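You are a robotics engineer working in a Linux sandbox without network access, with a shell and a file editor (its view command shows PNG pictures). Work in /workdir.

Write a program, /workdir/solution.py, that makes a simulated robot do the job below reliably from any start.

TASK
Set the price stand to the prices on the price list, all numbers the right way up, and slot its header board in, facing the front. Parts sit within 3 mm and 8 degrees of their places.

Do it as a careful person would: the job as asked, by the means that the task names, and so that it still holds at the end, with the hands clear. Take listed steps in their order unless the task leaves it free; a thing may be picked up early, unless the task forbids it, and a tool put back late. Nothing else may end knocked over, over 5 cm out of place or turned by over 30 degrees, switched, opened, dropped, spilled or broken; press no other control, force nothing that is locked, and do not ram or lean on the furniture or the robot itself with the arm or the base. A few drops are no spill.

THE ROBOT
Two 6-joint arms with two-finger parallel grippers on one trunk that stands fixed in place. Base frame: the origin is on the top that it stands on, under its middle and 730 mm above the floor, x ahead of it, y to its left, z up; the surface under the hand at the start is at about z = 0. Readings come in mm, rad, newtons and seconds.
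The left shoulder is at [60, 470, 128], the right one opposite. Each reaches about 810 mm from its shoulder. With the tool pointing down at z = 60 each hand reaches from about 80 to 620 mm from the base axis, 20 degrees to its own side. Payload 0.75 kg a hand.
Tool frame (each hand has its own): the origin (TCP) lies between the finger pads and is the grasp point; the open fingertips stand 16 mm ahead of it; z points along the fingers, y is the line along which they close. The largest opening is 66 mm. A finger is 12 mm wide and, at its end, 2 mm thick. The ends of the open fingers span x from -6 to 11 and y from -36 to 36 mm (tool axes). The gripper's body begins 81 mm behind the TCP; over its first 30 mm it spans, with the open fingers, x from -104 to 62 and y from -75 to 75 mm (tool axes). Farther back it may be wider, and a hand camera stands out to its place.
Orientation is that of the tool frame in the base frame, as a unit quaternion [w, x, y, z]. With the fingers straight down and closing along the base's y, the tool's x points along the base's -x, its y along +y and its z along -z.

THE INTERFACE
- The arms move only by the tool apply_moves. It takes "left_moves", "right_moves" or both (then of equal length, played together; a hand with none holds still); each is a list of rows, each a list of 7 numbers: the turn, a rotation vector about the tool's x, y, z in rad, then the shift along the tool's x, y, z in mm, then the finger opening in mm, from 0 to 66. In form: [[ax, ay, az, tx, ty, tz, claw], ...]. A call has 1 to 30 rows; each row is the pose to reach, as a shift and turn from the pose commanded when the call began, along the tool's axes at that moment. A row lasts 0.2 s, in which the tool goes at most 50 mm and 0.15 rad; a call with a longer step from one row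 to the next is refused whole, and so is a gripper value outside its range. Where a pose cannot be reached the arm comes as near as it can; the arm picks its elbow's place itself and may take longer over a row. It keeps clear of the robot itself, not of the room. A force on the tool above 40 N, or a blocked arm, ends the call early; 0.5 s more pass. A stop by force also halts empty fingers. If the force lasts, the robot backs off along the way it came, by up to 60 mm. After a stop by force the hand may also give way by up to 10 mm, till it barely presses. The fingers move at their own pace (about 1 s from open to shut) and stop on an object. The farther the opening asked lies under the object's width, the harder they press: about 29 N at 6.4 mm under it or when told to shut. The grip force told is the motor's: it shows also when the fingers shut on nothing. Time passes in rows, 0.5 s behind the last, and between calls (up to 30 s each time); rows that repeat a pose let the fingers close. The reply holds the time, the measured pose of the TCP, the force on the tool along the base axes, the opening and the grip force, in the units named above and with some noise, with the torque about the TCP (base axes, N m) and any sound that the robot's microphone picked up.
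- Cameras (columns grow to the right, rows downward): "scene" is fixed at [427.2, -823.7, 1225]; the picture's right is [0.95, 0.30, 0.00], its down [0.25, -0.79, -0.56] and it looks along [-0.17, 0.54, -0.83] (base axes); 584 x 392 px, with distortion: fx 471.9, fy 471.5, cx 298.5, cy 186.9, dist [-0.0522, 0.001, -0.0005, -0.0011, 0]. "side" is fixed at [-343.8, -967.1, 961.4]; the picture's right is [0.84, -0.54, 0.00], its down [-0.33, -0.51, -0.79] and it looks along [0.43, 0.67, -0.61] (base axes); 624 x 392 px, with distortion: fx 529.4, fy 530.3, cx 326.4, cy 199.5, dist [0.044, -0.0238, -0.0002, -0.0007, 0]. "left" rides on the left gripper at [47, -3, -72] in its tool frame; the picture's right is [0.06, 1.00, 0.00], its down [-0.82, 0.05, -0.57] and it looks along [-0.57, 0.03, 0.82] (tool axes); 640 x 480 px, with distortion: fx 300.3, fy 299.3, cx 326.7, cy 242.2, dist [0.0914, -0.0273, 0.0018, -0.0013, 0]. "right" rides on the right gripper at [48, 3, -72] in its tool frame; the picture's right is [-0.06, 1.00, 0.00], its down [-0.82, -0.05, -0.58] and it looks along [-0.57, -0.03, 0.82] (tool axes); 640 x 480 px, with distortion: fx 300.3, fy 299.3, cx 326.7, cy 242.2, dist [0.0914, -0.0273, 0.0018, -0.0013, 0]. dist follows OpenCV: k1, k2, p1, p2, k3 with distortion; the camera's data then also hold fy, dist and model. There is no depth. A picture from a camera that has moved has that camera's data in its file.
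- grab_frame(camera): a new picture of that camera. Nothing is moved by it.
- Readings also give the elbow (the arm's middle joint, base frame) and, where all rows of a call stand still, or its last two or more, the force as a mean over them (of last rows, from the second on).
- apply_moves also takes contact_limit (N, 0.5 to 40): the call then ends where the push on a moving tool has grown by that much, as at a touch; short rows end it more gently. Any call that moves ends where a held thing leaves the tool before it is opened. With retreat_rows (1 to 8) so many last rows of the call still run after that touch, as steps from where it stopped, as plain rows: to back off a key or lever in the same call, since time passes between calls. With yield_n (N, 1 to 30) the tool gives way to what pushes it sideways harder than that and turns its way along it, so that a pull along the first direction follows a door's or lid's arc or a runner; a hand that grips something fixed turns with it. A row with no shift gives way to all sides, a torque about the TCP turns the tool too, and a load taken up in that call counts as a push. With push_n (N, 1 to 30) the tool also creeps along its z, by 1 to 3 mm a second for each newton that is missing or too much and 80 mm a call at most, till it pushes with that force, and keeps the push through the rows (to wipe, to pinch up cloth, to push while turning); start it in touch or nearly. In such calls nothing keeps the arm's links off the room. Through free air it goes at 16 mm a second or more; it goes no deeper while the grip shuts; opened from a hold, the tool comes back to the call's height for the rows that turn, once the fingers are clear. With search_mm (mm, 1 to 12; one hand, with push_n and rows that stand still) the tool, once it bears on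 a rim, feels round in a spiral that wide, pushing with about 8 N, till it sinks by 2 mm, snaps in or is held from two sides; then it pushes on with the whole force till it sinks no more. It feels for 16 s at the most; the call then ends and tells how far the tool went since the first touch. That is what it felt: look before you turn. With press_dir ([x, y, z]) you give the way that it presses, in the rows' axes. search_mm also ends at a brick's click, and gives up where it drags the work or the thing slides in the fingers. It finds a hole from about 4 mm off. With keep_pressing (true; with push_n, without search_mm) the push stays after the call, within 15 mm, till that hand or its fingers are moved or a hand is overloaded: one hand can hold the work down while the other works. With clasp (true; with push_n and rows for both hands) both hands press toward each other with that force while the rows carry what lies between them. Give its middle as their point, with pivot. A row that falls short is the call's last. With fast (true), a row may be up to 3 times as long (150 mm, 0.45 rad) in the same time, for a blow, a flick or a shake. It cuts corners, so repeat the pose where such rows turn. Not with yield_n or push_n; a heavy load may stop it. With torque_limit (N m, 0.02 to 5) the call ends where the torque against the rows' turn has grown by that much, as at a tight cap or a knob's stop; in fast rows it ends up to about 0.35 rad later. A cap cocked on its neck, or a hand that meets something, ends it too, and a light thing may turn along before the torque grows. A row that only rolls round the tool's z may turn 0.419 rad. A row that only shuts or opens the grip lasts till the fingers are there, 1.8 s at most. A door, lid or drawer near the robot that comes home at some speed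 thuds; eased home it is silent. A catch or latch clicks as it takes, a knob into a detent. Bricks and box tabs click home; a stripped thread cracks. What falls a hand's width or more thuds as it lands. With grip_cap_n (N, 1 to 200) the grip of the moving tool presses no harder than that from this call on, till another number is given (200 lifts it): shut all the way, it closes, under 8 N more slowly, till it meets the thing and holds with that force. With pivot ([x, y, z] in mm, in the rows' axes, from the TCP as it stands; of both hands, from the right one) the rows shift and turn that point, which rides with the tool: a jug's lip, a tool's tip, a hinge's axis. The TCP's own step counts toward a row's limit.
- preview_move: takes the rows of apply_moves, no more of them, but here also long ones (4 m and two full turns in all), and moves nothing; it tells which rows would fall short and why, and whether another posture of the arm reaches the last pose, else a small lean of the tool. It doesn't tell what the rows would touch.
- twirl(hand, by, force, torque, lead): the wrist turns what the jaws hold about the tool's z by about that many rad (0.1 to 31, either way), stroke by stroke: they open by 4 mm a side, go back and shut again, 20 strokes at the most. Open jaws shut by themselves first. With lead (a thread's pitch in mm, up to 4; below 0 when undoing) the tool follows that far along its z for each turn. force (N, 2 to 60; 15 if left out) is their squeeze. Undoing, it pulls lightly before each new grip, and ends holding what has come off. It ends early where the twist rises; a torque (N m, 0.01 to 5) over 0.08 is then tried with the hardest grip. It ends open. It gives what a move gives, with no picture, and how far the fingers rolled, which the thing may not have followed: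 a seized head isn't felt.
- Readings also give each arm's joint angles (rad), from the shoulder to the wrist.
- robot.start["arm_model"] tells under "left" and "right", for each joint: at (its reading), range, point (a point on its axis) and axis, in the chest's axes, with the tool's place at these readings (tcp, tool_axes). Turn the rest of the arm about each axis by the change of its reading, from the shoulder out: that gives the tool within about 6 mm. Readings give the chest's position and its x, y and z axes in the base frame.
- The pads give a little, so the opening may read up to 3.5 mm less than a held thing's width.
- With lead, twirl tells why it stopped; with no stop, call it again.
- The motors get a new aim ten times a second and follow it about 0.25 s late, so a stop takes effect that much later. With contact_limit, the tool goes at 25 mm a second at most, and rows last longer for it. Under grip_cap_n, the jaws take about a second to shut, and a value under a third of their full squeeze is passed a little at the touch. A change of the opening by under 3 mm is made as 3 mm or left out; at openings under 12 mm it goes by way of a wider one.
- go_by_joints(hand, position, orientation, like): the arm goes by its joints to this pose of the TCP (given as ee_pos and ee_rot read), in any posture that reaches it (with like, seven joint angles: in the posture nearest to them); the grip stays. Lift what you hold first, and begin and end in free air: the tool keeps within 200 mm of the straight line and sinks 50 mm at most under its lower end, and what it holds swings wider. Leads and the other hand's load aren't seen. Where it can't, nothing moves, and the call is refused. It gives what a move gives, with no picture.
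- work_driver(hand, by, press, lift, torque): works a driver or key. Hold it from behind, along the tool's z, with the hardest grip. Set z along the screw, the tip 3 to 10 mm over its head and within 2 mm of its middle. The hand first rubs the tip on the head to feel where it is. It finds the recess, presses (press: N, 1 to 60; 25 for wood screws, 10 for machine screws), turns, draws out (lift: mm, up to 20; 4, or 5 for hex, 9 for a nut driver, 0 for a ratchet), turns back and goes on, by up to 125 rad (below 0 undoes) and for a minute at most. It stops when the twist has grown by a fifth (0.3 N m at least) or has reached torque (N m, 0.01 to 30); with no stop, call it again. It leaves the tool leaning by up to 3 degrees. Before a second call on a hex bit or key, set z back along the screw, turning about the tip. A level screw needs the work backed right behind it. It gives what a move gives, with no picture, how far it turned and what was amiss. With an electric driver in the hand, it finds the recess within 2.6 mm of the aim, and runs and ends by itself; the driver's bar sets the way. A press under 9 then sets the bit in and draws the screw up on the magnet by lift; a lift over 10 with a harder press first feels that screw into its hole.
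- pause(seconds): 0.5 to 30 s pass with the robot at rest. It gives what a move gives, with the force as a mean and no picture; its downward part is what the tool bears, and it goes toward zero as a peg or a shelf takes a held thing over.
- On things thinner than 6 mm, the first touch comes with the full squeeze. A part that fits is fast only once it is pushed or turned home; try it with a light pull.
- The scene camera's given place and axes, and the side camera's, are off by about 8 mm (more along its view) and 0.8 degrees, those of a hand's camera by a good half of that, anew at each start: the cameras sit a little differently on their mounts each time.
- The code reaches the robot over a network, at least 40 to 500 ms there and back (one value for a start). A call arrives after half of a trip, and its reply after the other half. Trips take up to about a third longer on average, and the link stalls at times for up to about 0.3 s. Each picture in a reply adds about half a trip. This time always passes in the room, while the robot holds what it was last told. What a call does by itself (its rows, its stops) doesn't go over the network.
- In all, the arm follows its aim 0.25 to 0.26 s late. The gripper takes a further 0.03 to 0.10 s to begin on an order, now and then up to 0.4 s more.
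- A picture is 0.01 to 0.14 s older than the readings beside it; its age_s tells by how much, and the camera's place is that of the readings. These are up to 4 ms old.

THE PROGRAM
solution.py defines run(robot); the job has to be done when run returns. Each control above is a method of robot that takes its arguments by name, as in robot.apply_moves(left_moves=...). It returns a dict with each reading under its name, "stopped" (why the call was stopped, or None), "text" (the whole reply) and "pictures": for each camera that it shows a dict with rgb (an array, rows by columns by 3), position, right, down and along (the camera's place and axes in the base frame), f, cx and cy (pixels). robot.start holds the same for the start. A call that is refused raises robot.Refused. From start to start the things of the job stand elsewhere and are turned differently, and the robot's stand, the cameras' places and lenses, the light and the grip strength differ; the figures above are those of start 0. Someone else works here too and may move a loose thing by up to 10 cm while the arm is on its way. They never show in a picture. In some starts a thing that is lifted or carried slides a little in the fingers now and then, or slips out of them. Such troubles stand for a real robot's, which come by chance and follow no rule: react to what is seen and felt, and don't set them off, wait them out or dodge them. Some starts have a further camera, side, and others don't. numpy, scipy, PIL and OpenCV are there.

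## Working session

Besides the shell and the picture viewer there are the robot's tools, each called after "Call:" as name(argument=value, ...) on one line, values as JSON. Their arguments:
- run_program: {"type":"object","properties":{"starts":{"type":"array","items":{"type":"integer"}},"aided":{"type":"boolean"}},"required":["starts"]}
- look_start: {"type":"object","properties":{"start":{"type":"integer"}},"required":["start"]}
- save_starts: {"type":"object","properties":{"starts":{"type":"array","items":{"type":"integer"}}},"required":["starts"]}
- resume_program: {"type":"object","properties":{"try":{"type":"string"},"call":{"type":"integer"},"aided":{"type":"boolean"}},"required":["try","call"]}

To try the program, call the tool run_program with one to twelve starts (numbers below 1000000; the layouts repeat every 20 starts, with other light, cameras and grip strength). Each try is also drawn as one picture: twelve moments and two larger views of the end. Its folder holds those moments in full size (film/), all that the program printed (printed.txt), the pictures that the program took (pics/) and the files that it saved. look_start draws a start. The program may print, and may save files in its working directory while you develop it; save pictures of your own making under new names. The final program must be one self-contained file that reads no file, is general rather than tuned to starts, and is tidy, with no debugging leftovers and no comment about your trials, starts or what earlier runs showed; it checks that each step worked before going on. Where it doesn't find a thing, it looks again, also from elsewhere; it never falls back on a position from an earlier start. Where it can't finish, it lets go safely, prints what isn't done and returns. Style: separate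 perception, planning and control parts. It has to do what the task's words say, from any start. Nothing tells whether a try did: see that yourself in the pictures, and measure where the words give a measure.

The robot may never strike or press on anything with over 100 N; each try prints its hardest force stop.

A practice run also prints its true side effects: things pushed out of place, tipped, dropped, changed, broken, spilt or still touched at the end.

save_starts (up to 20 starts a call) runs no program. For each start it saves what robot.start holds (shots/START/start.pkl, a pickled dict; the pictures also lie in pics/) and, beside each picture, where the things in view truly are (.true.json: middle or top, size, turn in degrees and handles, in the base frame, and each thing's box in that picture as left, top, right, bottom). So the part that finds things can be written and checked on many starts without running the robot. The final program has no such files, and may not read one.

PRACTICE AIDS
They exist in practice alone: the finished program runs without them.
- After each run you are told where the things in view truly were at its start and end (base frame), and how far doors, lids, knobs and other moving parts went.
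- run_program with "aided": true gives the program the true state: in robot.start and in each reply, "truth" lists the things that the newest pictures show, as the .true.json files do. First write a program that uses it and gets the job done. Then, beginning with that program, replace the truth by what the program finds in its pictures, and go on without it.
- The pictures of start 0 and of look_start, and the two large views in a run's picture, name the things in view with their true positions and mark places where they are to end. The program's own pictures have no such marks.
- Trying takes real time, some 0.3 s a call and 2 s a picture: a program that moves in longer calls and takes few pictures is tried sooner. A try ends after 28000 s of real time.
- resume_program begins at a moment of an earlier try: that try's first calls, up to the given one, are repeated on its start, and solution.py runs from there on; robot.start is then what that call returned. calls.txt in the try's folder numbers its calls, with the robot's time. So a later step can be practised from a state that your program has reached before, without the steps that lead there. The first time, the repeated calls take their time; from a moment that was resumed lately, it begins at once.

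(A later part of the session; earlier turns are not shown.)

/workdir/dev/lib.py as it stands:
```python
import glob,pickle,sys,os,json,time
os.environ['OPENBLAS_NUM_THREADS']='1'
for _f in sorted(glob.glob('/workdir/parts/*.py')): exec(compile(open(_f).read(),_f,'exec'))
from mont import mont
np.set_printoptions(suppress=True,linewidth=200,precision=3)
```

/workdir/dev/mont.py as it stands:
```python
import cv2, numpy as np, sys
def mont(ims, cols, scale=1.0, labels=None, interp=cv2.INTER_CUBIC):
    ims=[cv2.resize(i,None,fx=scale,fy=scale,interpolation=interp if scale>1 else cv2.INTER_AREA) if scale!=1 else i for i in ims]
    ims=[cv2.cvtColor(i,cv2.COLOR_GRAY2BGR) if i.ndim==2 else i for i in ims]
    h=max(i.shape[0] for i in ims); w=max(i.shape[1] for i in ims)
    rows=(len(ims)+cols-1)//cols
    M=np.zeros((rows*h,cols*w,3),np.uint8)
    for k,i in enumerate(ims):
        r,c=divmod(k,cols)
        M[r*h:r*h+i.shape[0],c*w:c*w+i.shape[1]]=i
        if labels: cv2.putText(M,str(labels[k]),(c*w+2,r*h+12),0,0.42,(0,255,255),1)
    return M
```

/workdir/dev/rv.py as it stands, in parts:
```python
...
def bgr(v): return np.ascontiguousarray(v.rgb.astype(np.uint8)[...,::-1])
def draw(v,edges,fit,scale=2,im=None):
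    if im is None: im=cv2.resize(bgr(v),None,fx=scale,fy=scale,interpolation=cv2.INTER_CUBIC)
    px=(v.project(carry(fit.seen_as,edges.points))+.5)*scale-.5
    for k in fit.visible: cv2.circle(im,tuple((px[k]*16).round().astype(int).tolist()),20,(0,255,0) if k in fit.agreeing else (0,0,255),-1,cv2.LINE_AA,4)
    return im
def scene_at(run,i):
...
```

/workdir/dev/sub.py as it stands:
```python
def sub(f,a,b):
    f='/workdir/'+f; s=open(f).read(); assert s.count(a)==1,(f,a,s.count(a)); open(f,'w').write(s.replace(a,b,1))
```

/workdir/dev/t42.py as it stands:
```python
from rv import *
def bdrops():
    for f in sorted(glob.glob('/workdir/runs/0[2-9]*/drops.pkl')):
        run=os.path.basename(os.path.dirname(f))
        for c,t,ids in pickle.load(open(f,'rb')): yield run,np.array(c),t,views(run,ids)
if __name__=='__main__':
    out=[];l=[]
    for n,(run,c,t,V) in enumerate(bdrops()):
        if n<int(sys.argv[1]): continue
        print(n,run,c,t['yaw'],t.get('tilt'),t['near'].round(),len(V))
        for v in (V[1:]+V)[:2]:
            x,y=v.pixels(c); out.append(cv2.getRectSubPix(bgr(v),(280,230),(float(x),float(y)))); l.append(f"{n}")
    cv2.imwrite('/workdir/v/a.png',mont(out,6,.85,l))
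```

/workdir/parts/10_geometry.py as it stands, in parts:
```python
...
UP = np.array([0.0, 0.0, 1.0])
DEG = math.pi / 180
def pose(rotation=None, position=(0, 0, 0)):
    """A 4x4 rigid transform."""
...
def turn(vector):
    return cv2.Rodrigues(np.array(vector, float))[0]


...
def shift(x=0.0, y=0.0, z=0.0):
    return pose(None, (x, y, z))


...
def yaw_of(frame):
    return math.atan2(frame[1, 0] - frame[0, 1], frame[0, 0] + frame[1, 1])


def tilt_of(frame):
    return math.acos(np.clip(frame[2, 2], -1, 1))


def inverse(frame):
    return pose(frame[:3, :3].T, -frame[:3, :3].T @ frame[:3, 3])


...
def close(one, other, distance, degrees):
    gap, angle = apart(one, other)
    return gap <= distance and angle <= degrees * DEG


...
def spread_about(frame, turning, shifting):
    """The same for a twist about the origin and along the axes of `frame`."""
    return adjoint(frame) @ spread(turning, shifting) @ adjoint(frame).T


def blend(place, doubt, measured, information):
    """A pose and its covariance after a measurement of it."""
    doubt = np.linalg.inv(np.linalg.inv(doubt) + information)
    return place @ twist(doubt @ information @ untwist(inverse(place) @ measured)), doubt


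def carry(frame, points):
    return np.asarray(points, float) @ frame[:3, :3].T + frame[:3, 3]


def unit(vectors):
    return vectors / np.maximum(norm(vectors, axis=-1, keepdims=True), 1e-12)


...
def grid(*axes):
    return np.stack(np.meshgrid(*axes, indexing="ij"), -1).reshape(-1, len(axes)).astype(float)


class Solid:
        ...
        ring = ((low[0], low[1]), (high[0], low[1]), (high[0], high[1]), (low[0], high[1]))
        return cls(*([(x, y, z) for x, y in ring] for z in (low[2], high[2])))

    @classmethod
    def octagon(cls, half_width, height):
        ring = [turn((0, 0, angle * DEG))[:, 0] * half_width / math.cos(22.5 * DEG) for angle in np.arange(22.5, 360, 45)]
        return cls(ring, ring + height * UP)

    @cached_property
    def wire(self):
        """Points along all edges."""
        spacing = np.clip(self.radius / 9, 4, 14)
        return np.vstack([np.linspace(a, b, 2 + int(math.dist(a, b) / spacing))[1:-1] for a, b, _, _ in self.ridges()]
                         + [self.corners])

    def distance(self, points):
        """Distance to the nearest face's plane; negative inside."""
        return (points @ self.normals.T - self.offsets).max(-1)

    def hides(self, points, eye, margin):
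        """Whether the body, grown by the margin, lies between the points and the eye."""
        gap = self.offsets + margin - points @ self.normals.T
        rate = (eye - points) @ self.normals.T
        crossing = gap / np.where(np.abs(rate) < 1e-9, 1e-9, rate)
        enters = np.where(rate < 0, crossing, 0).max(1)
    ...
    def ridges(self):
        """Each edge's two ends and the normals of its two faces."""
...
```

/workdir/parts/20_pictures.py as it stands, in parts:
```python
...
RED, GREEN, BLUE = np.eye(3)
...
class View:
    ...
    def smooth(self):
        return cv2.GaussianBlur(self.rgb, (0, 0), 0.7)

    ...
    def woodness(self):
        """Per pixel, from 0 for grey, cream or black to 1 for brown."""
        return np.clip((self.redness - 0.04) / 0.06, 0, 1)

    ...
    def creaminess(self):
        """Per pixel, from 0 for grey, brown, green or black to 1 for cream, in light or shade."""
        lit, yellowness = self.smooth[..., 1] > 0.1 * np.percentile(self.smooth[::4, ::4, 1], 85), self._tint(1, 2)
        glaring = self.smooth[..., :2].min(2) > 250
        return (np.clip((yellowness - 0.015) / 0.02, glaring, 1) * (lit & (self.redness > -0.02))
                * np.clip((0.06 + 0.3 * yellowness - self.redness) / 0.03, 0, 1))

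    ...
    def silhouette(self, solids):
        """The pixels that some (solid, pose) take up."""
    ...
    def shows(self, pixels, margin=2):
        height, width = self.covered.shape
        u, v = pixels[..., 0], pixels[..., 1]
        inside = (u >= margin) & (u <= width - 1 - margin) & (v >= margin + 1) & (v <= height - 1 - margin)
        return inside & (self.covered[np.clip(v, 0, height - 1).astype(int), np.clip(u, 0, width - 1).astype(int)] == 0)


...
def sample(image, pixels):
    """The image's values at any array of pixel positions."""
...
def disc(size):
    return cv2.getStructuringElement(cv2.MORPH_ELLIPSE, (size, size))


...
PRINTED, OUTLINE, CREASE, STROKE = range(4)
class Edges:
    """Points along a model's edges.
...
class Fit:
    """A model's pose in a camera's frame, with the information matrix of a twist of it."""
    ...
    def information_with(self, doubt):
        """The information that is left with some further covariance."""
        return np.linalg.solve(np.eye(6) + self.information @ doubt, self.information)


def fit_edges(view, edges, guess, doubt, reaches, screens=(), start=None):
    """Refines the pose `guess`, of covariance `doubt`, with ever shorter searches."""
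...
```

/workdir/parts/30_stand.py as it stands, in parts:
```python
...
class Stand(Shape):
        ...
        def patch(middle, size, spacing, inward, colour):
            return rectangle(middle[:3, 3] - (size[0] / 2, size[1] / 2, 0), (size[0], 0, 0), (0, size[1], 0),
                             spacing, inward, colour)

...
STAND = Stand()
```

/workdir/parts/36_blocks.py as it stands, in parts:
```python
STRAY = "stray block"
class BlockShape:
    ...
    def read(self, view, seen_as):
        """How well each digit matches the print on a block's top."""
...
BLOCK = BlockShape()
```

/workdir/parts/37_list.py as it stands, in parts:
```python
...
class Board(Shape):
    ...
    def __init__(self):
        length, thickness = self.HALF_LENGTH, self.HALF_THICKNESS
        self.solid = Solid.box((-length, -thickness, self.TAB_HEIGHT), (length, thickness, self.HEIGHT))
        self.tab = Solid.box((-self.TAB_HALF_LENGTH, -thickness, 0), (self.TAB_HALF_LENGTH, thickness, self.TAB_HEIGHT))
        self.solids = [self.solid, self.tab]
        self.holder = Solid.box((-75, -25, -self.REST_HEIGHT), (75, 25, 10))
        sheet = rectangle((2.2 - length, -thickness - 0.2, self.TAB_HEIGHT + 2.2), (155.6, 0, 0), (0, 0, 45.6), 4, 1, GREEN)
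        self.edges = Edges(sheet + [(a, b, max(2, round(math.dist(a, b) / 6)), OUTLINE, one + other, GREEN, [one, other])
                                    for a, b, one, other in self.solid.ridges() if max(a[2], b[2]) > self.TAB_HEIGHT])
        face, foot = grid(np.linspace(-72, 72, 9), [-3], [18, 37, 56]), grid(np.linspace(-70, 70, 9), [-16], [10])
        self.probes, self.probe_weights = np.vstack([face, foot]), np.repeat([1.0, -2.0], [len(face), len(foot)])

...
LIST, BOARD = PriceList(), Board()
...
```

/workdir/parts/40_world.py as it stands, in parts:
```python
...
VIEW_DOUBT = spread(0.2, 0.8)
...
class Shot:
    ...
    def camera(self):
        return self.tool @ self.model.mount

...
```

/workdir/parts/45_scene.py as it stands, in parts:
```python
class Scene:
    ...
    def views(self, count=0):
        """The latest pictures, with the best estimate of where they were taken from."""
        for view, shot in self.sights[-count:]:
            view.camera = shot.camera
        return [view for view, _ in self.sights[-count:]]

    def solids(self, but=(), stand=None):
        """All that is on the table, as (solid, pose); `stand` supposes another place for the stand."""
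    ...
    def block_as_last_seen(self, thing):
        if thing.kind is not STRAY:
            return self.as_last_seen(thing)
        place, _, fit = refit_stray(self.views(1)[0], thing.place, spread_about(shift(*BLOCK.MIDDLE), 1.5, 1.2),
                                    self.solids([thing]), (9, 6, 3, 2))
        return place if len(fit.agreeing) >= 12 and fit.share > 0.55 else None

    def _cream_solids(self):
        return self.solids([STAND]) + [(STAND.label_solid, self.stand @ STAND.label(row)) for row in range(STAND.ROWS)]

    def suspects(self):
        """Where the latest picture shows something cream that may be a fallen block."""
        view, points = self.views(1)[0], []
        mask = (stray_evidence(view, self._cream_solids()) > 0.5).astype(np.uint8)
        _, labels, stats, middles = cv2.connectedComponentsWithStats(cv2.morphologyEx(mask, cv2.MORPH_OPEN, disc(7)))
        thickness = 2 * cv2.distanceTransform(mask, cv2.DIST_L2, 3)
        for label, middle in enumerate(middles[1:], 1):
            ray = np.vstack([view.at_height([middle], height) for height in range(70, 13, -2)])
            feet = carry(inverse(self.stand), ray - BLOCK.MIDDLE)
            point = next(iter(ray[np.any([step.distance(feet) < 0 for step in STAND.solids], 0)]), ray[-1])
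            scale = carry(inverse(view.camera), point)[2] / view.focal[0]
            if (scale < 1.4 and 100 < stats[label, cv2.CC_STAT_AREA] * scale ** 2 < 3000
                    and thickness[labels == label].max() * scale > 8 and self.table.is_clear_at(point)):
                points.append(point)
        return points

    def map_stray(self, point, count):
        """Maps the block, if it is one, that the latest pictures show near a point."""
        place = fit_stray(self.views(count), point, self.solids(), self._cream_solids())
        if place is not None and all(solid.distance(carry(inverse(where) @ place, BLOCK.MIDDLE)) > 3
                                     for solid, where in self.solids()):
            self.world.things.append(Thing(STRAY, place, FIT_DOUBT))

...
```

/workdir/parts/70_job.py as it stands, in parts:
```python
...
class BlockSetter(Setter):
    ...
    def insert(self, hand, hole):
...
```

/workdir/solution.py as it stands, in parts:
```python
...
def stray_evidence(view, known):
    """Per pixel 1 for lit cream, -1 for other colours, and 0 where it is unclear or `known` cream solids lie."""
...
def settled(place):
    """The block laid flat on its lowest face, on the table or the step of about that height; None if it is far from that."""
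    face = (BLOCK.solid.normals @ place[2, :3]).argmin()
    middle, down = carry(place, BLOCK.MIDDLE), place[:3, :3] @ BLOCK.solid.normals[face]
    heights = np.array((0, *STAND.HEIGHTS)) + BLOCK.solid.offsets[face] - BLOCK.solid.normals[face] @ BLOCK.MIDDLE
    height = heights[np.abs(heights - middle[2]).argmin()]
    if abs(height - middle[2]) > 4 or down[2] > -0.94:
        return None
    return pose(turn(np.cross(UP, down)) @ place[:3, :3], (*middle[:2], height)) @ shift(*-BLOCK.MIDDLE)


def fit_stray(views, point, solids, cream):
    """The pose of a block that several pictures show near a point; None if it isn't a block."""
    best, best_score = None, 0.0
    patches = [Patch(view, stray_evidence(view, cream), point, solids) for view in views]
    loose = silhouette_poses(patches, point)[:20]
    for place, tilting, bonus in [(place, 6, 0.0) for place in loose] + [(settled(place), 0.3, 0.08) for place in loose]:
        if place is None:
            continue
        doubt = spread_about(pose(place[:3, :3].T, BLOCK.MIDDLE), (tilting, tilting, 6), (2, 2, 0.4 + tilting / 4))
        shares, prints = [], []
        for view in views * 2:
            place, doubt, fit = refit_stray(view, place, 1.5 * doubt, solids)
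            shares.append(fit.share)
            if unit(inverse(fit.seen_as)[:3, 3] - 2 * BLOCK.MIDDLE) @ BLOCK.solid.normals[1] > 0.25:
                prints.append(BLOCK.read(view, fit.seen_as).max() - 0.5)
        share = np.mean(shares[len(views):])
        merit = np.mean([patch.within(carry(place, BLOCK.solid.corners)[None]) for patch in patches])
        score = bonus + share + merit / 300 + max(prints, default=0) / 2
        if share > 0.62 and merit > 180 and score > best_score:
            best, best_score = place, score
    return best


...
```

```bash
cd /workdir && cat dev/rv.py dev/t32.py | head -90; sed -n 1,50p parts/36_blocks.py; cat parts/70_job.py
```

```text
from lib import *
def rundir(r): return glob.glob(f'/workdir/runs/{r}')[0]
def solid_of(c): return next((s for s in BOARD.solids+[BLOCK.solid] if s.corners.shape==c.shape and np.allclose(s.corners,c)),None) or Solid(c[:len(c)//2],c[len(c)//2:])
def views(run,ids=None):
    D=pickle.load(open(rundir(run)+'/views.pkl','rb')); out=[]
    for i,d in enumerate(D['views']):
        if ids is not None and i not in ids and i-len(D['views']) not in ids: continue
        p=dict(d['pic']); p['rgb']=cv2.imdecode(p['rgb'],1)[...,::-1]; v=View(p); v.i=i; v.d=d; v.camera=d['camera']; v.white=d['white']; v.robot=[(solid_of(c),p) for c,p in d.get('robot',[])]; cover_fingers(v,d['mount'],d['width'],4); out.append(v)
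    return out
def bgr(v): return np.ascontiguousarray(v.rgb.astype(np.uint8)[...,::-1])
def draw(v,edges,fit,scale=2,im=None):
    if im is None: im=cv2.resize(bgr(v),None,fx=scale,fy=scale,interpolation=cv2.INTER_CUBIC)
    px=(v.project(carry(fit.seen_as,edges.points))+.5)*scale-.5
    for k in fit.visible: cv2.circle(im,tuple((px[k]*16).round().astype(int).tolist()),20,(0,255,0) if k in fit.agreeing else (0,0,255),-1,cv2.LINE_AA,4)
    return im
def scene_at(run,i):
    D=pickle.load(open(rundir(run)+'/views.pkl','rb')); M={}
    for d in D['views']:
        if d['side'] not in M: M[d['side']]=m=ArmModel(Kinematics(D['start']['arm_model'][d['side']],128),d['mount']); m.set_errors(d['errors'])
    S=Scene([M['right'],M['left']]); d=D['views'][i]
    for k,p in d['things']:
        if k==STAND.NAME: S.map_anew(STAND,p)
        elif k==BOARD.NAME: S.map_anew(BOARD,p)
        else: S.world.things.append(Thing(int(k) if k.isdigit() else STRAY,p,ON_TABLE))
    S.seated=d['seated']; S.list_place=d['list_place']; S.holder_place=d['holder']; return S,M,d
if __name__=='__main__':
    V=views(sys.argv[1],[int(a) for a in sys.argv[4:]] or None)
    cv2.imwrite('/workdir/v/a.png',mont([bgr(v) for v in V],int(sys.argv[2]),float(sys.argv[3]),[v.i for v in V]))
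from rv import *
def drops():
    for run in sorted(glob.glob('/workdir/runs/017_*')):
        V=views(os.path.basename(run))
        for c,t,ids in pickle.load(open(run+'/drops.pkl','rb')): yield os.path.basename(run),np.array(c),t,[V[i] for i in ids]
if __name__=='__main__':
    out=[];l=[]
    for n,(run,c,t,V) in enumerate(drops()):
        for v in (V[1:]+V)[:3]:
            x,y=v.pixels(c); out.append(cv2.getRectSubPix(bgr(v),(120,120),(float(x),float(y)))); l.append(f"{n} {t['tilt']}")
    cv2.imwrite('/workdir/v/a.png',mont(out,12,1.25,l))
STRAY = "stray block"


class BlockShape:
    """A number block. Its frame lies in its foot, y toward the high back edge; the digit
    is printed on the sloping top, with a red line along the low front edge."""

    HALF, FRONT, BACK, CHAMFER_HEIGHT, SOLE_HALF = 11.0, 23.0, 32.0, 2.0, 9.7
    SLOPE = (BACK - FRONT) / (2 * HALF)
    LINE = np.array([(-7, -9.15), (7, -9.15), (7, -7.85), (-7, -7.85)])
    MIDDLE = np.array([0, 0, 14.0])

    def __init__(self):
        top = self.on_top(self.HALF * np.array([(-1, -1), (1, -1), (1, 1), (-1, 1)])) - 0.2 * UP
        foot = top * (1, 1, 0)
        self.solid = Solid(foot, top)
        self.lying = [pose(turn(np.cross(UP, side) * math.pi / 2), self.HALF * UP) @ shift(*-self.MIDDLE)
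                      for side in self.solid.normals[2:]]
        waist = foot + self.CHAMFER_HEIGHT * UP
        chamfer = Solid(foot * self.SOLE_HALF / self.HALF, waist)
        ridges = [ridge for ridge in Solid(waist, top).ridges() if ridge[1][2] > self.CHAMFER_HEIGHT]
        ridges += zip(waist, np.roll(waist, -1, 0), self.solid.normals[2:], chamfer.normals[2:])
        body = [(a, b, 8, kind, np.zeros(3), RED, [one, other]) for a, b, one, other in ridges
                for kind in (OUTLINE, CREASE)]
        sole = [(a, b, 8, kind, np.zeros(3), RED, [one, other]) for a, b, one, other in chamfer.ridges() if b[2] == 0
                for kind in (OUTLINE, CREASE)]
        self.edges = {digit: Edges(body + self._print_lines(loops + [self.LINE]))
                      for digit, loops in enumerate(DIGIT_OUTLINES)}
        self.edges[STRAY] = Edges(body + sole, 0.5)
        self.spots = grid(np.linspace(-8.75, 8.75, 26), np.linspace(-9.8, 9.8, 29))
        self.prints = {blur: np.array([self._drawn(loops + [self.LINE], blur) for loops in DIGIT_OUTLINES])
                       for blur in (0.45, 0.9)}
        self.line_print = self._drawn([self.LINE], 0.8)
        inks = np.array([self._drawn(loops, 0.45) for loops in DIGIT_OUTLINES])
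        self.ink_middle = (inks @ self.spots / inks.sum(1, keepdims=True)).mean(0)

    def on_top(self, spots):
        height = (self.FRONT + self.BACK) / 2 + self.SLOPE * spots[..., 1:] + 0.2
        return np.concatenate([spots, height], -1)

    def _print_lines(self, loops):
        normal, lines = self.solid.normals[1], []
        for loop in map(self.on_top, loops):
            for a, b in zip(loop, np.roll(loop, -1, 0)):
                if norm(b - a) > 1.25:
                    lines.append((a, b, max(1, round(norm(b - a) / 2.2)), PRINTED,
                                  unit(np.cross(b - a, normal)), GREEN, [normal]))
        return lines

    def _drawn(self, loops, blur):
# ======================================================================
# The job: setting the numbers
# ======================================================================

class BlockSetter(Setter):
    """Brings the number blocks into their holes. A step is (block, hole, Transfer)."""

    HOLDS, LEAVING_GAPS = BLOCK_HOLDS, LEAVING

    def __init__(self, worker):
        super().__init__(worker)
        self.prices = {}

    @property
    def open_holes(self):
        return [hole for hole in self.prices if hole not in self.scene.seated]

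    def undone(self):
        return [f"the {self.prices[row, column]} in row {row + 1} from the front, place {column + 1} from the right"
                for row, column in self.open_holes] if self.prices else ["all prices"]

    def takes(self, thing):
        return self.grips(self.room(thing), thing.place, TAKING)

    def relay(self, thing, takes, leaves, **how):
        room = self.room(thing)
        return relayed_transfer(room, free_spots(room, self.scene.table.bare_spots()), thing.place, takes, leaves, **how)

    def righting_step(self, things):
        """Stands one of some blocks upright on a free spot, or lays it where that can be done next."""
        leaves = upright_grips(self.worker.models)
        for thing in things:
            takes = self.takes(thing)
            if plan := self.relay(thing, takes, leaves) or self.relay(thing, takes, leaves, rests=BLOCK.lying):
                return thing, None, plan
        return None

    def setting_step(self):
        """Brings a block to its hole, or to a spot from which it can get there."""
        scene, worker, room = self.scene, self.worker, self.room()
        leaves = {hole: self.grips(room, scene.stand @ STAND.seat(hole), LEAVING) for hole in self.open_holes}
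        options = []
        for thing in scene.blocks:
            holes = [hole for hole in leaves if self.prices[hole] == thing.kind and leaves[hole]]
            if holes and (takes := self.takes(thing)):
                options += [(thing, hole, takes, direct_transfer(takes, leaves[hole])) for hole in holes]
        direct = [(thing, hole, plan) for thing, hole, _, plan in options if plan and plan.cost < 2.6]
        if direct:
            return min(direct, key=lambda option: option[2].take.cost - 0.8 * option[2].leave.cost
                       + (worker.hand_of(option[2].take) in worker.parked))
        for thing, hole, takes, plan in sorted(options, key=lambda option: option[2][0].cost):
            relay = self.relay(thing, takes, leaves[hole])
            if relay or plan:
                return thing, hole, plan if plan and not (relay and relay.cost < plan.cost) else relay
        return None

    def freeing_step(self):
        """Moves the nearest neighbour of a block that there is no room to grip; spare blocks stay."""
        scene, wanted = self.scene, {STRAY, *(self.prices[hole] for hole in self.open_holes)}
        for thing in (thing for thing in scene.blocks if thing.kind in wanted):
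            places = {other: other.place for other in scene.blocks if other is not thing and other.kind in wanted}
            places.update({hole: scene.stand @ STAND.seat(hole) for hole in self.prices if hole in scene.seated})
            for other in sorted(places, key=lambda other: apart(places[other], thing.place)[0]):
                if close(places[other], thing.place, 65, 180) and self.grips(self.room(other), places[other], TAKING):
                    return self.righting_step([scene.unseat(other) if other in scene.seated else other])
        return None

    def choose(self):
        strays = [thing for thing in self.scene.blocks if thing.kind is STRAY]
        if strays and (step := self.righting_step(strays) or self.freeing_step()):
            return step
        return self.setting_step() or self.freeing_step()

    def take(self, thing, grip):
        worker, hand = self.worker, self.worker.hand_of(grip)
        self.tried.append((grip.model, thing.place @ grip.hold.tool))
        worker.go(hand, above(thing.place @ grip.hold.tool, 44), grip.hold.width + TAKING[0])
        worker.look(hand)
        place = self.scene.block_as_last_seen(thing) if thing.present else None
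        if place is None:
            thing.present = False
            raise Setback("the block has gone")
        options = grips([hand.model], self.room(thing), place, [grip.hold], TAKING, strict=False)
        if not options:
            raise Setback("there is no room for the fingers")
        tool, hand.opening, thing.present = place @ grip.hold.tool, options[0].opening, False
        hand.home_in(tool, 20)
        hand.press_to(tool, contact_limit=15)
        if any(close(hand.tool, raised(tool, -depth), 3.5, 3) for depth in (0, 3)):
            hand.set_fingers(0)
        if not -4 < hand.width - grip.hold.width < 2:
            self.let_go(hand, options[0].opening)
            raise Setback("the block wasn't gripped")
        in_hand = inverse(hand.tool) @ place
        in_hand[1, 3] = inverse(grip.hold.tool)[1, 3]
        hand.load = Load(thing.kind, in_hand, hand.width)
        hand.rise(25)

    def measure_load(self, hand):
        """Looks at the held block and at what lies under it; False if its digit can't be made out."""
        self.worker.look(hand)
        view, load = self.scene.views(1)[0], hand.load
        starts = [load.pad @ twist(np.array([0, angle * DEG, 0, x, 0, z])) @ inverse(load.pad)
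                  for angle, x, z in sorted(grid((0, -20, 20), (0, -5, 5), (0, 5)), key=np.count_nonzero)]
        fit = load.kind is not STRAY and BLOCK.track(view, load.kind, inverse(hand.model.mount) @ load.in_hand,
                                                     spread_about(load.pad, (2, 15, 2), (5, 0.7, 5)), starts)
        if fit:
            load.in_hand = hand.model.mount @ fit.seen_as
        return bool(fit)

    def insert(self, hand, hole):
        worker, scene, load = self.worker, self.scene, hand.load
        self.tried.append((hand.model, scene.stand @ STAND.seat(hole) @ load.hold.tool))
        stand_is_fresh = False
        for _ in range(4):
            worker.go(hand, raised(scene.stand @ STAND.mouth(*hole), 30) @ load.hold.tool)
            measured = self.measure_load(hand)
            stand = scene.stand_as_last_seen()
            if stand is None and not stand_is_fresh:
                worker.locate(STAND, scene.stand[:3, 3])
                stand_is_fresh = True
                continue
            mouth = (scene.stand if stand is None else stand) @ STAND.mouth(*hole)
            depth = np.clip(load.bare_foot, 5, STAND.HOLE_DEPTH)
            grip = self.leaving(hand, raised(scene.stand @ STAND.mouth(*hole), -depth))
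            if grip is None or not measured:
                break
            if close(hand.tool @ load.in_hand, raised(mouth, 30), 12, 8):
                hand.home_in(mouth @ load.hold.tool, 4)
                if self.sink(hand, mouth, depth):
                    self.let_go(hand, grip.opening)
                    scene.seated[hole] = load.kind
                    worker.look(hand)
                    return
                hand.rise(25)
        raise Setback("the block didn't go in")

    def inspect(self, holes):
        """Makes sure of the digits in some holes; a hole counts as open again unless some picture shows it right."""
        scene, confirmed = self.scene, set()
        for hole in holes:
            for sight in (None, (0, 0.35, -0.94), (0.4, 0.2, -0.89), (-0.4, 0.2, -0.89)):
                top = carry(scene.stand @ STAND.seat(hole), 2 * BLOCK.MIDDLE)
                if hole not in confirmed and (sight is None or self.worker.look_at(top, scene.stand[:3, :3] @ sight, 180)):
                    confirmed.update(other for other in holes if other not in confirmed and scene.block_in_hole(other))
        for hole in set(holes) - confirmed:
            del scene.seated[hole]

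    def set_down(self, hand, place):
        self.worker.go(hand, above(place @ hand.load.hold.tool, 40))
        self.measure_load(hand)
        tool, grip = place @ hand.load.hold.tool, self.leaving(hand, place)
        if grip is None or self.room().clearance([(BLOCK.solid, place, 0.0)], table=False) < 4:
            raise Setback("there is no room for the block")
        hand.follow([above(tool, height) for height in (28, 16, 7)])
        hand.press_to(raised(tool, -0.5))
        self.let_go(hand, grip.opening)
        self.worker.look(hand)

    def put_aside(self, hand):
        """Leaves a held block on a free spot of the table near by, upright if that can be."""
        room, now = self.room(), hand.tool @ hand.load.in_hand
        places = [(cost + math.dist((x, y), now[:2, 3]) / 200 + tilt_of(rest), flat_pose(x, y, yaw_of(now) + turned) @ rest)
                  for x, y, cost in free_spots(room, self.scene.table.bare_spots())
                  for turned in np.arange(0, 360, 60) * DEG for rest in (np.eye(4), *BLOCK.lying)]
        tools = np.array([place for _, place in places]).reshape(-1, 4, 4) @ hand.load.hold.tool
        costs = rough_cost(hand.model, tools) + [cost + apart(place, now)[1] / 2 for cost, place in places]
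        possible = (places[k][1] for k in np.argsort(costs) if self.leaving(hand, places[k][1], room))
        for place in itertools.islice(possible, 6):
            with suppress(Setback):
                self.set_down(hand, place)
                return
        raise Stuck("there is nowhere to leave a block")

    def count(self):
        """How many blocks of use are accounted for."""
        return sum(thing.kind in (STRAY, *self.prices.values()) for thing in self.scene.blocks) + len(self.scene.seated)

    def search(self, near, found, most=None):
        """Looks for blocks, upright or fallen, until `found()` holds."""
        examined = []
        return self.worker.search(near, lambda: found() or self.worker.examine(examined) or found(), most)

    def perform(self, thing, hole, plan):
        """Carries out a step, and looks for the block if it isn't accounted for afterwards."""
        hand, count = self.worker.hand_of(plan.take), self.count()
        with suppress(Dropped):
            with suppress(Setback):
                self.take(thing, plan.take)
                if plan.via is None:
                    self.insert(hand, hole)
                else:
                    self.set_down(hand, plan.via)
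            if hand.load:
                self.put_aside(hand)
        near = hand.tool[:3, 3] * (1, 1, 0) + BLOCK.MIDDLE
        if hole in self.scene.seated:
            self.inspect([hole])
        if self.count() < count:
            self.search(near, lambda: self.count() >= count, 5)

    def run(self):
        for _ in range(5 * len(self.prices)):
            if not self.open_holes:
                self.inspect(list(self.prices))
            step = self.choose()
            if not (step or self.open_holes):
                return
            if not (step or self.search(self.scene.stand[:3, 3], self.choose)):
                raise Stuck("a block is missing or out of reach")
            self.perform(*step or self.choose())
        raise Stuck("too many steps have failed")
```

```bash
cd /workdir && cp -r parts /tmp/parts_before_board && cat dev/lib.py | head -40; ls dev; cat dev/t33.py 2>/dev/null | head -30; grep -n "refit_stray\|stray_evidence\|fit_stray" -r dev/*.py | cut -c1-150
```

```text
import glob,pickle,sys,os,json,time
os.environ['OPENBLAS_NUM_THREADS']='1'
for _f in sorted(glob.glob('/workdir/parts/*.py')): exec(compile(open(_f).read(),_f,'exec'))
from mont import mont
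np.set_printoptions(suppress=True,linewidth=200,precision=3)
an1.py
blocks.pkl
boards.pkl
calib.pkl
cams.pkl
data.py
debug.py
faces.pkl
fing.py
fing2.py
fit0.py
fit1.py
fit2.py
fit2b.py
geo.py
glyphs.py
lay.py
lg.sh
lib.py
lists.pkl
mont.py
moves.py
nostand.py
p_bdrop.py
p_board.py
p_drop.py
p_prev.py
p_resume.py
p_servo.py
p_slip.py
plot.py
probe_head.py
rect1.py
rv.py
showlog.py
sm.sh
standfit.pkl
stands.pkl
sub.py
t10.py
t11.py
t12.py
t13.py
t14.py
t15.py
t16.py
t17.py
t18.py
t19.py
t2.py
t20.py
t21.py
t22.py
t23.py
t24.py
t25.py
t26.py
t27.py
t28.py
t29.py
t3.py
t30.py
t31.py
t32.py
t33.py
t34.py
t35.py
t36.py
t37.py
t38.py
t39.py
t4.py
t40.py
t41.py
t42.py
t5.py
t6.py
t7.py
t8.py
t9.py
t_block.py
t_cal.py
t_cal2.py
t_stand.py
t_world.py
templ.py
from t32 import *
out=[];l=[]; prev={}
for n,(run,c,t,V) in enumerate(drops()):
    if len(sys.argv)>1 and str(n) not in sys.argv[1:]: continue
    S,M,d=scene_at(run,V[-1].i); V=V[1:]
    lab=[(Solid.box((-30,-12,-1),(30,12,0)),S.stand@STAND.label(r)) for r in range(4)]
    old=[(BLOCK.solid,p) for p in prev.get(run,[])]
    t0=time.process_time(); place=fit_stray(V,c+(5,-4,3),S.solids()+old,S.solids([STAND])+lab+old); t0=time.process_time()-t0
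    D=sorted(DBG,key=lambda x:-x[0]); p=D[0][4]; prev.setdefault(run,[]).append(p)
    alt=next((x for x in D if not close(x[4],p,8,20)),D[0])
    print(n,'ok' if place is not None else 'NONE',t['tilt'],round(tilt_of(p)/DEG),(carry(p,(0,0,16))-c).round(1),np.round(D[0][:4],2),np.round(alt[:4],2),'rank',[x is D[0] for x in DBG].index(True),len(DBG),f'{t0:.1f}s')
    for v in (V*3)[:3]:
        f=refit_stray(v,p,VIEW_DOUBT,S.solids())[2]; x,y=v.pixels(c); out.append(cv2.getRectSubPix(draw(v,BLOCK.edges[STRAY],f,1.5),(150,150),(float(x*1.5),float(y*1.5)))); l.append(n)
cv2.imwrite('/workdir/v/a.png',mont(out,12,1,l))
dev/t31.py:12:    t=time.process_time(); place=fit_stray(V,E,p+5); print('t',time.process_time()-t)
dev/t33.py:8:    t0=time.process_time(); place=fit_stray(V,c+(5,-4,3),S.solids()+old,S.solids([STAND])+lab+old); t0=time.process_time()-t0
dev/t33.py:13:        f=refit_stray(v,p,VIEW_DOUBT,S.solids())[2]; x,y=v.pixels(c); out.append(cv2.getRectSubPix(draw(v,BLOCK.edges[STRAY],f,1.5),(150
```

```bash
cd /workdir && cat > /tmp/e1.py <<'P'
import sys; sys.path.insert(0,'dev')
from sub import sub
sub('parts/10_geometry.py','''    def distance(self, points):
        """Distance to the nearest face's plane; negative inside."""''','''    @cached_property
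    def facets(self):
        """The faces' corners, anticlockwise as seen from outside."""
        rings = self.corners[np.array(self.faces)]
        return np.array([ring if np.cross(ring[1] - ring[0], ring[2] - ring[1]) @ normal > 0 else ring[::-1]
                         for ring, normal in zip(rings, self.normals)])

    def distance(self, points):
        """Distance to the nearest face's plane; negative inside."""''')
P
python3 /tmp/e1.py
cat > parts/38_strays.py <<'P'
# ======================================================================
# Perception: things that have fallen and lie anyhow
# ======================================================================

def unexplained(view, evidence, known):
    """Per pixel 1 for a colour, -1 for others, and about 0 where the robot or `known` solids of that colour lie."""
    evidence = np.where(cv2.dilate(view.silhouette(known), disc(5)), np.clip(evidence, -0.5, 0.15),
                        cv2.morphologyEx(evidence, cv2.MORPH_CLOSE, disc(7)))
    return evidence * (view.silhouette(view.robot) + view.covered == 0)


def stray_cream(view, known):
    cream, shade = view.creaminess.astype(np.float32), view.smooth[..., 1]
    lit = np.clip(shade / cv2.dilate(shade * cream + 1, np.ones((41, 41))) * 3 - 1.1, 0.1, 1)
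    return unexplained(view, cream * (1 + lit) - 1, known)


def stray_wood(view, known):
    return unexplained(view, 2 * view.woodness.astype(np.float32) - 1, known)


class Patch:
    """A picture's evidence for some facets of a thing, round a point and on a plane square to the line of sight."""

    CELLS = 240

    def __init__(self, view, evidence, facets, point, half_width, screens=()):
        eye = view.camera[:3, 3]
        sight, self.depth = unit(point - eye), norm(point - eye)
        right = unit(np.cross(view.camera[:3, 1], sight))
        self.to_eye = inverse(pose(np.column_stack([right, np.cross(sight, right), sight]), eye))
        self.facets, self.step = facets, 2 * half_width / self.CELLS
        axis = np.arange(self.CELLS) * self.step - half_width
        points = carry(inverse(self.to_eye), grid(axis, axis, [self.depth]) * (1 - 16 / self.depth))
        pixels = view.pixels(points)
        values = sample(evidence, pixels) * view.shows(pixels)
        for solid, place in screens:
            values[solid.hides(carry(inverse(place), points), carry(inverse(place), eye), 0.0)] = 0
        self.sums = np.cumsum(values.reshape(self.CELLS, -1).T, 1) * self.step ** 2

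    def within(self, places):
        """For many poses, the evidence in those facets that face the camera, summed along their edges."""
        seen_as = self.to_eye @ places
        seen = self.facets @ seen_as[:, None, :3, :3].swapaxes(2, 3) + seen_as[:, None, None, :3, 3]
        start = seen[..., :2] / seen[..., 2:] * self.depth / self.step + self.CELLS / 2
        end = np.roll(start, 1, 2)
        rise = (end - start)[..., 1]
        sums = sample(self.sums, np.linspace(start, end, 11)[1::2]).mean(0)
        return ((sums * rise).sum(2) * (((start + end)[..., 0] * rise).sum(2) > 0)).sum(1)


def silhouette_poses(solid, patches, point, scatter):
    """Distinct poses of a solid near a point that gather the most evidence, the best first."""
    def merit(places):
        places = places @ shift(*-solid.middle)
        sunk = np.maximum(-1 - (places[:, 2, :3] @ solid.corners.T).min(1) - places[:, 2, 3], 0)
        return np.mean([patch.within(places) for patch in patches], 0) - solid.radius * sunk

    chance, count = np.random.default_rng(0), 400
    places = np.array([pose(Rotation.from_quat(chance.normal(size=4)).as_matrix(), chance.normal(point, scatter))
                       for _ in range(count)])
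    merits = merit(places)
    for size in np.geomspace(0.33, 0.5 / solid.radius, 120):
        new, middles = places.copy(), places[:, :3, 3]
        new[:, :3, :3] = Rotation.from_rotvec(chance.normal(0, size, (count, 3))).as_matrix() @ places[:, :3, :3]
        new[:, :3, 3] = chance.normal(middles + (middles[merits.argmax()] - middles) * 1.2 * size, size * scatter)
        new_merits = merit(new)
        better = new_merits > merits
        places[better], merits[better] = new[better], new_merits[better]
    found = []
    for place in places[np.argsort(-merits)[:150]] @ shift(*-solid.middle):
        if not any(close(place, other, 8, 15) for other in found):
            found.append(place)
    return found[:20]


def refit_stray(view, edges, place, doubt, solids, reaches=(5, 3, 2)):
    """A thing's pose and its covariance after fitting its edges in one picture, and the Fit."""
    screens = [(solid, inverse(place) @ where, -1.0) for solid, where in solids
               if solid.distance(carry(inverse(where) @ place, edges.points)).min() < 45]
    fit = fit_edges(view, edges, inverse(view.camera) @ place, doubt + VIEW_DOUBT, reaches, screens)
    return *blend(place, doubt, view.camera @ fit.seen_as, fit.information_with(VIEW_DOUBT)), fit


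def settled(place):
    """The block laid flat on its lowest face, on the table or the step of about that height; None if it is far from that."""
    face = (BLOCK.solid.normals @ place[2, :3]).argmin()
    middle, down = carry(place, BLOCK.MIDDLE), place[:3, :3] @ BLOCK.solid.normals[face]
    heights = np.array((0, *STAND.HEIGHTS)) + BLOCK.solid.offsets[face] - BLOCK.solid.normals[face] @ BLOCK.MIDDLE
    height = heights[np.abs(heights - middle[2]).argmin()]
    if abs(height - middle[2]) > 4 or down[2] > -0.94:
        return None
    return pose(turn(np.cross(UP, down)) @ place[:3, :3], (*middle[:2], height)) @ shift(*-BLOCK.MIDDLE)


def fit_fallen_block(views, point, solids, cream):
    """The pose of a block that several pictures show near a point; None if it isn't a block."""
    best, best_score = None, 0.0
    patches = [Patch(view, stray_cream(view, cream), BLOCK.solid.facets, point, 60, solids) for view in views]
    loose = silhouette_poses(BLOCK.solid, patches, point, 6)
    for place, tilting, bonus in [(place, 6, 0.0) for place in loose] + [(settled(place), 0.3, 0.08) for place in loose]:
        if place is None:
            continue
        doubt = spread_about(pose(place[:3, :3].T, BLOCK.MIDDLE), (tilting, tilting, 6), (2, 2, 0.4 + tilting / 4))
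        shares, prints = [], []
        for view in views * 2:
            place, doubt, fit = refit_stray(view, BLOCK.edges[STRAY], place, 1.5 * doubt, solids)
            shares.append(fit.share)
            if unit(inverse(fit.seen_as)[:3, 3] - 2 * BLOCK.MIDDLE) @ BLOCK.solid.normals[1] > 0.25:
                prints.append(BLOCK.read(view, fit.seen_as).max() - 0.5)
        share = np.mean(shares[len(views):])
        merit = np.mean([patch.within(place[None]) for patch in patches])
        score = bonus + share + merit / 300 + max(prints, default=0) / 2
        DBG.append((score, share, merit, max(prints, default=0), place))
        if share > 0.62 and merit > 180 and score > best_score:
            best, best_score = place, score
    return best

DBG = []
def fit_fallen_board(views, point, solids, cream, wood):
    """The pose of the board if several pictures show it near a point; else None."""
    best, best_score = None, 0.0
    patches = [Patch(view, evidence, facets, point, 220) for view in views for evidence, facets in
               ((stray_cream(view, cream), BOARD.cream_facets), (stray_wood(view, wood), BOARD.wooden_facets))]
    for place in silhouette_poses(BOARD.solid, patches, point, 35):
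        doubt, fits = spread_about(shift(*BOARD.solid.middle), (10, 3, 3), 5), []
        p0 = place
        for reaches, view in itertools.product(((12, 8, 5, 3), (5, 3, 2), (3, 2)), views):
            place, doubt, fit = refit_stray(view, BOARD.all_edges, place, 1.5 * doubt, solids, reaches)
            fits.append(fit)
        agreeing, visible = np.sum([(len(fit.agreeing), len(fit.visible)) for fit in fits[-len(views):]], 0)
        share, merit = agreeing / max(visible, 100), np.mean([patch.within(place[None]) for patch in patches])
        score = share + merit / 2000
        DBG.append((score, share, merit, visible, place, p0))
        if share > 0.62 and merit > 500 and score > best_score:
            best, best_score = place, score
    return best
P
cat > /tmp/e2.py <<'P'
import sys; sys.path.insert(0,'dev')
from sub import sub
sub('parts/37_list.py','''        face, foot = grid(''','''        ridges = self.solid.ridges() + [ridge for ridge in self.tab.ridges() if ridge[0][2] == 0]
        self.all_edges = Edges(sheet + [(a, b, max(1, round(math.dist(a, b) / 6)), OUTLINE, np.zeros(3), GREEN, [one, other])
                                        for a, b, one, other in ridges if not a[2] == b[2] == self.TAB_HEIGHT], 0.5)
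        self.cream_facets = self.solid.facets[2:3]
        self.wooden_facets = np.vstack([np.delete(self.solid.facets, (0, 2), 0), np.delete(self.tab.facets, 1, 0)])
        face, foot = grid(''')
sub('parts/45_scene.py','''refit_stray(self.views(1)[0], thing.place, spread_about(shift(*BLOCK.MIDDLE), 1.5, 1.2),
                                    self.solids([thing]), (9, 6, 3, 2))''','''refit_stray(self.views(1)[0], BLOCK.edges[STRAY], thing.place,
                                    spread_about(shift(*BLOCK.MIDDLE), 1.5, 1.2), self.solids([thing]), (9, 6, 3, 2))''')
sub('parts/45_scene.py','stray_evidence(','stray_cream(')
sub('parts/45_scene.py','fit_stray(self.views(count)','fit_fallen_block(self.views(count)')
P
python3 /tmp/e2.py
sed -i 's/place=fit_stray(V,c/DBG.clear(); place=fit_fallen_block(V,c/; s/refit_stray(v,p,/refit_stray(v,BLOCK.edges[STRAY],p,/' dev/t33.py
cat > dev/t43.py <<'P'
from t42 import *
out=[];l=[]
for n,(run,c,t,V) in enumerate(bdrops()):
    if len(sys.argv)>1 and str(n) not in sys.argv[1:]: continue
    S,M,d=scene_at(run,V[-1].i); S.fixtures.pop(BOARD,None)
    wood=[(s,p) for s,p in S.solids() if s is BOARD.holder or s in STAND.solids]
    t0=time.process_time(); DBG.clear(); place=fit_fallen_board(V,t['near']+(0,0,20),S.solids(),S._cream_solids(),wood); t0=time.process_time()-t0
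    D=sorted(DBG,key=lambda x:-x[0]); p=D[0][4]
    alt=next((x for x in D if not close(x[4],p,8,20)),D[0])
    print(n,'ok' if place is not None else 'NONE',t.get('tilt'),round(tilt_of(p)/DEG),t['yaw'],round(yaw_of(p)/DEG),(carry(p,(0,0,31))-c).round(1),np.round(D[0][:4],2),np.round(alt[:4],2),'rank',[x is D[0] for x in DBG].index(True),len(DBG),f'{t0:.1f}s',(c-t['near']).round())
    for v in (V[1:]+V)[:2]:
        f=refit_stray(v,BOARD.all_edges,p,VIEW_DOUBT,S.solids())[2]; x,y=v.pixels(c); out.append(cv2.getRectSubPix(draw(v,BOARD.all_edges,f,1),(280,230),(float(x),float(y)))); l.append(n)
cv2.imwrite('/workdir/v/a.png',mont(out,6,.9,l))
P
cd dev && python3 t43.py
```

```text
0 NONE 0 40 -95.0 68 [ 8.7 37.6 11. ] [   1.13    0.49 1273.35  159.  ] [   1.09    0.42 1324.83  179.  ] rank 13 20 2.4s [ 4.  8. 19.]
1 NONE 121 23 176.0 121 [25.  57.1 49.6] [   1.32    0.29 2049.81  265.  ] [   1.16    0.33 1657.64  160.  ] rank 1 20 2.6s [-17. -15.  -2.]
2 NONE 102 78 167.0 -37 [-17.    4.7  12. ] [   1.43    0.51 1837.44  177.  ] [   1.38    0.48 1808.84  190.  ] rank 4 20 2.4s [-53.  86.  38.]
3 ok 90 90 -78.0 -78 [-2.9 -1.6 -4.1] [   2.5     0.86 3294.71  573.  ] [   2.2     0.68 3032.34  589.  ] rank 2 20 3.2s [-7. 42. 39.]
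4 ok 3 3 -86.0 -86 [-0.1 22.3  0.6] [  1.33   0.84 967.52 229.  ] [  1.24   0.92 635.94 263.  ] rank 0 20 2.7s [13.  4. 14.]
5 ok 3 25 -115.0 -114 [27.  38.1  3.1] [  1.22   0.82 817.3  103.  ] [  1.01   0.64 732.69 150.  ] rank 4 20 2.3s [15. 30. 19.]
6 NONE 0 87 -102.0 -161 [-89.4 -11.6  30.7] [   1.07    0.33 1481.79  171.  ] [   0.99    0.38 1220.11  207.  ] rank 1 20 2.4s [ 8. 72. 55.]
7 ok 70 65 175.0 169 [ 1.3 -0.8 -1.4] [   2.65    0.91 3478.93  253.  ] [   2.43    0.83 3193.12  248.  ] rank 0 20 2.3s [  1. -33.   3.]
8 NONE 8 139 -93.0 -135 [-36.2  16.   31.2] [   1.22    0.31 1822.21  184.  ] [   1.12    0.36 1528.    220.  ] rank 1 20 2.5s [  1. -17.  62.]
9 ok 5 21 -84.0 97 [-19.7  47.4   1.8] [  1.22   0.74 962.53 179.  ] [   1.04    0.49 1102.36  148.  ] rank 17 20 2.5s [ -5. -13.  24.]
10 ok 107 109 -120.0 -120 [-1.4  1.4  0.5] [   2.69    0.94 3509.51  241.  ] [   2.4     0.79 3215.96  239.  ] rank 1 20 2.5s [-31.  -7.  -8.]
11 NONE 0 172 83.0 160 [27.4 25.6 26.4] [   1.31    0.24 2128.86  245.  ] [   1.19    0.29 1801.61  235.  ] rank 1 20 2.6s [-15.   9.  55.]
```

View /workdir/v/a.png

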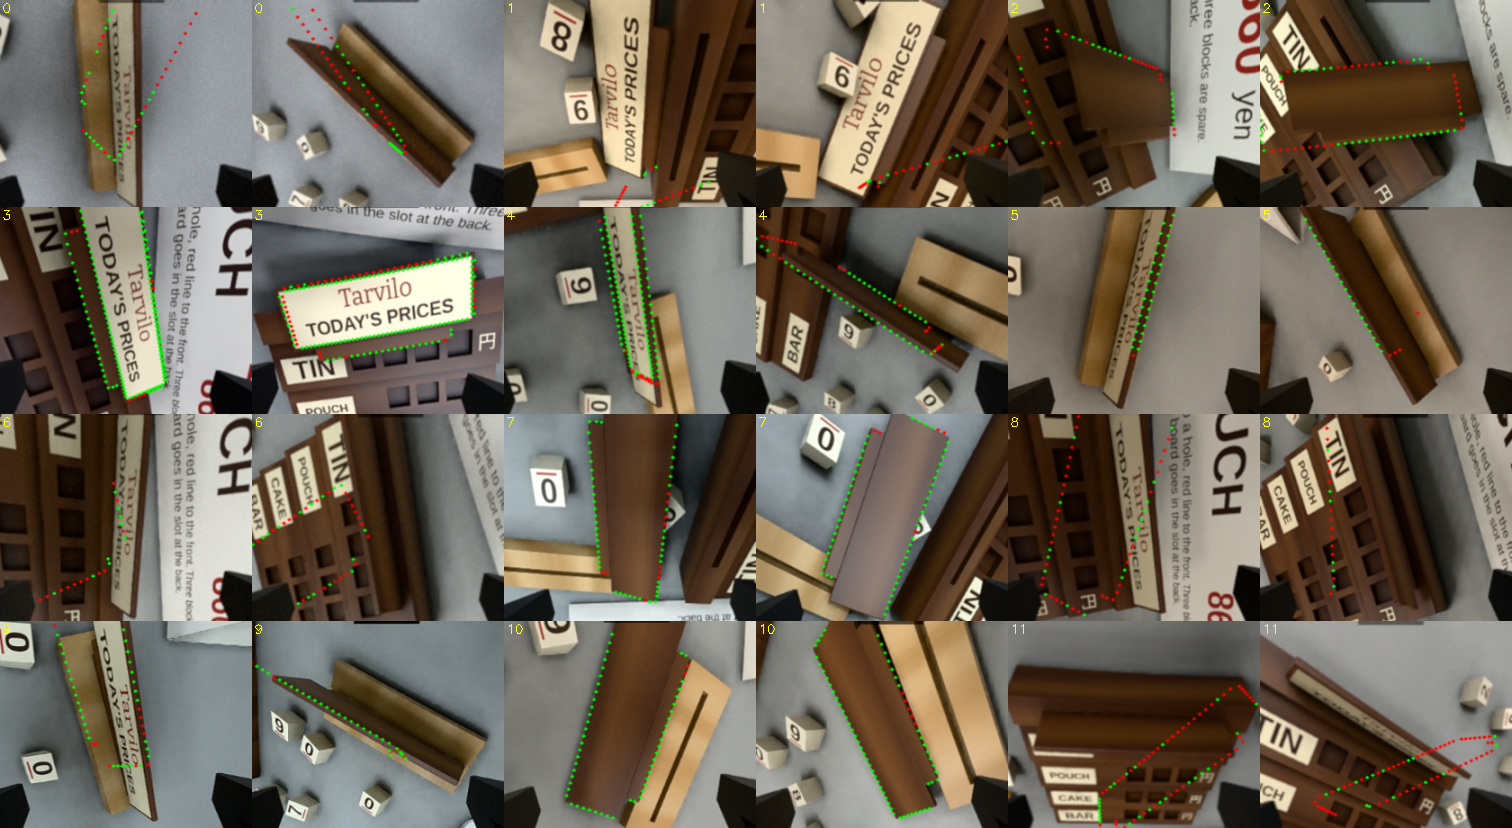

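```bash
cd /workdir && cat > /tmp/e3.py <<'P'
import sys; sys.path.insert(0,'dev')
from sub import sub
f='parts/38_strays.py'
sub(f,'''def unexplained(view, evidence, known):
    """Per pixel 1 for a colour, -1 for others, and about 0 where the robot or `known` solids of that colour lie."""
    evidence = np.where(cv2.dilate(view.silhouette(known), disc(5)), np.clip(evidence, -0.5, 0.15),''','''def unexplained(view, evidence, known, most):
    """Per pixel 1 for a colour and -1 for others; at `most` so much where `known` solids of that colour lie."""
    evidence = np.where(cv2.dilate(view.silhouette(known), disc(5)), np.clip(evidence, -0.5, most),''')
sub(f,'cream * (1 + lit) - 1, known)','cream * (1 + lit) - 1, known, 0.15)')
sub(f,'astype(np.float32) - 1, known)','astype(np.float32) - 1, known, -0.02)')
P
python3 /tmp/e3.py; cd dev; python3 t43.py; cat > t44.py <<'P'
from t42 import *
out=[];l=[]
for n,(run,c,t,V) in enumerate(bdrops()):
    if str(n) not in sys.argv[1:]: continue
    S,M,d=scene_at(run,V[-1].i); S.fixtures.pop(BOARD,None)
    wood=[(s,p) for s,p in S.solids() if s is BOARD.holder or s in STAND.solids]
    for v in (V*2)[:4]:
        a,b=stray_cream(v,S._cream_solids()),stray_wood(v,wood)
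        out+=[bgr(v),(np.dstack([0*a-1,a,b])*127+127).astype(np.uint8)]; l+=[n,n]
cv2.imwrite('/workdir/v/b.png',mont(out,8,.33,l))
P
python3 t44.py 0 1 2 5 6 8 11
```

```text
0 NONE 0 177 -95.0 100 [19.8 24.9 31. ] [  1.     0.56 897.92 261.  ] [   0.96    0.36 1193.37  163.  ] rank 9 20 2.5s [ 4.  8. 19.]
1 NONE 121 155 176.0 38 [21.5 56.3 70.9] [   1.06    0.23 1653.43  274.  ] [   0.87    0.23 1284.59  294.  ] rank 10 20 2.9s [-17. -15.  -2.]
2 NONE 102 153 167.0 162 [ 94.6 -95.2  37.1] [  0.59   0.27 646.28 130.  ] [  0.59   0.29 584.22 136.  ] rank 10 20 2.4s [-53.  86.  38.]
3 ok 90 90 -78.0 -78 [-2.8 -1.6 -4.1] [   2.43    0.86 3145.01  573.  ] [   1.9     0.57 2655.53  488.  ] rank 15 20 3.1s [-7. 42. 39.]
4 ok 3 3 -86.0 -86 [-0.1 22.4  0.6] [  1.32   0.84 964.78 229.  ] [  1.23   0.92 619.23 263.  ] rank 4 20 2.6s [13.  4. 14.]
5 NONE 3 134 -115.0 1 [30.9 45.9 28.6] [  0.8    0.5  589.53 183.  ] [  0.78   0.53 498.6  187.  ] rank 11 20 2.4s [15. 30. 19.]
6 ok 0 4 -102.0 -100 [ -2.9 -19.   -6.6] [  1.01   0.64 748.34 275.  ] [  0.89   0.5  786.55 240.  ] rank 1 20 2.6s [ 8. 72. 55.]
7 ok 70 66 175.0 169 [ 1.3 -0.9 -1.5] [   2.59    0.91 3349.55  253.  ] [   2.36    0.82 3074.96  253.  ] rank 16 20 2.7s [  1. -33.   3.]
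8 ok 8 173 -93.0 -151 [ 4.6 90.2  2.8] [  1.13   0.77 724.72 114.  ] [   0.97    0.27 1413.4   211.  ] rank 10 20 2.4s [  1. -17.  62.]
9 NONE 5 32 -84.0 -99 [ 9.5 44.4 11.9] [  0.9    0.5  791.44 161.  ] [  0.84   0.4  866.12 221.  ] rank 17 20 2.5s [ -5. -13.  24.]
10 ok 107 109 -120.0 -120 [-1.4  1.4  0.5] [   2.68    0.94 3475.99  241.  ] [   2.38    0.79 3181.82  239.  ] rank 4 20 2.4s [-31.  -7.  -8.]
11 NONE 0 156 83.0 170 [30.6 31.3 21.2] [   1.07    0.28 1589.45  166.  ] [   1.01    0.27 1477.05  247.  ] rank 2 20 2.6s [-15.   9.  55.]
```

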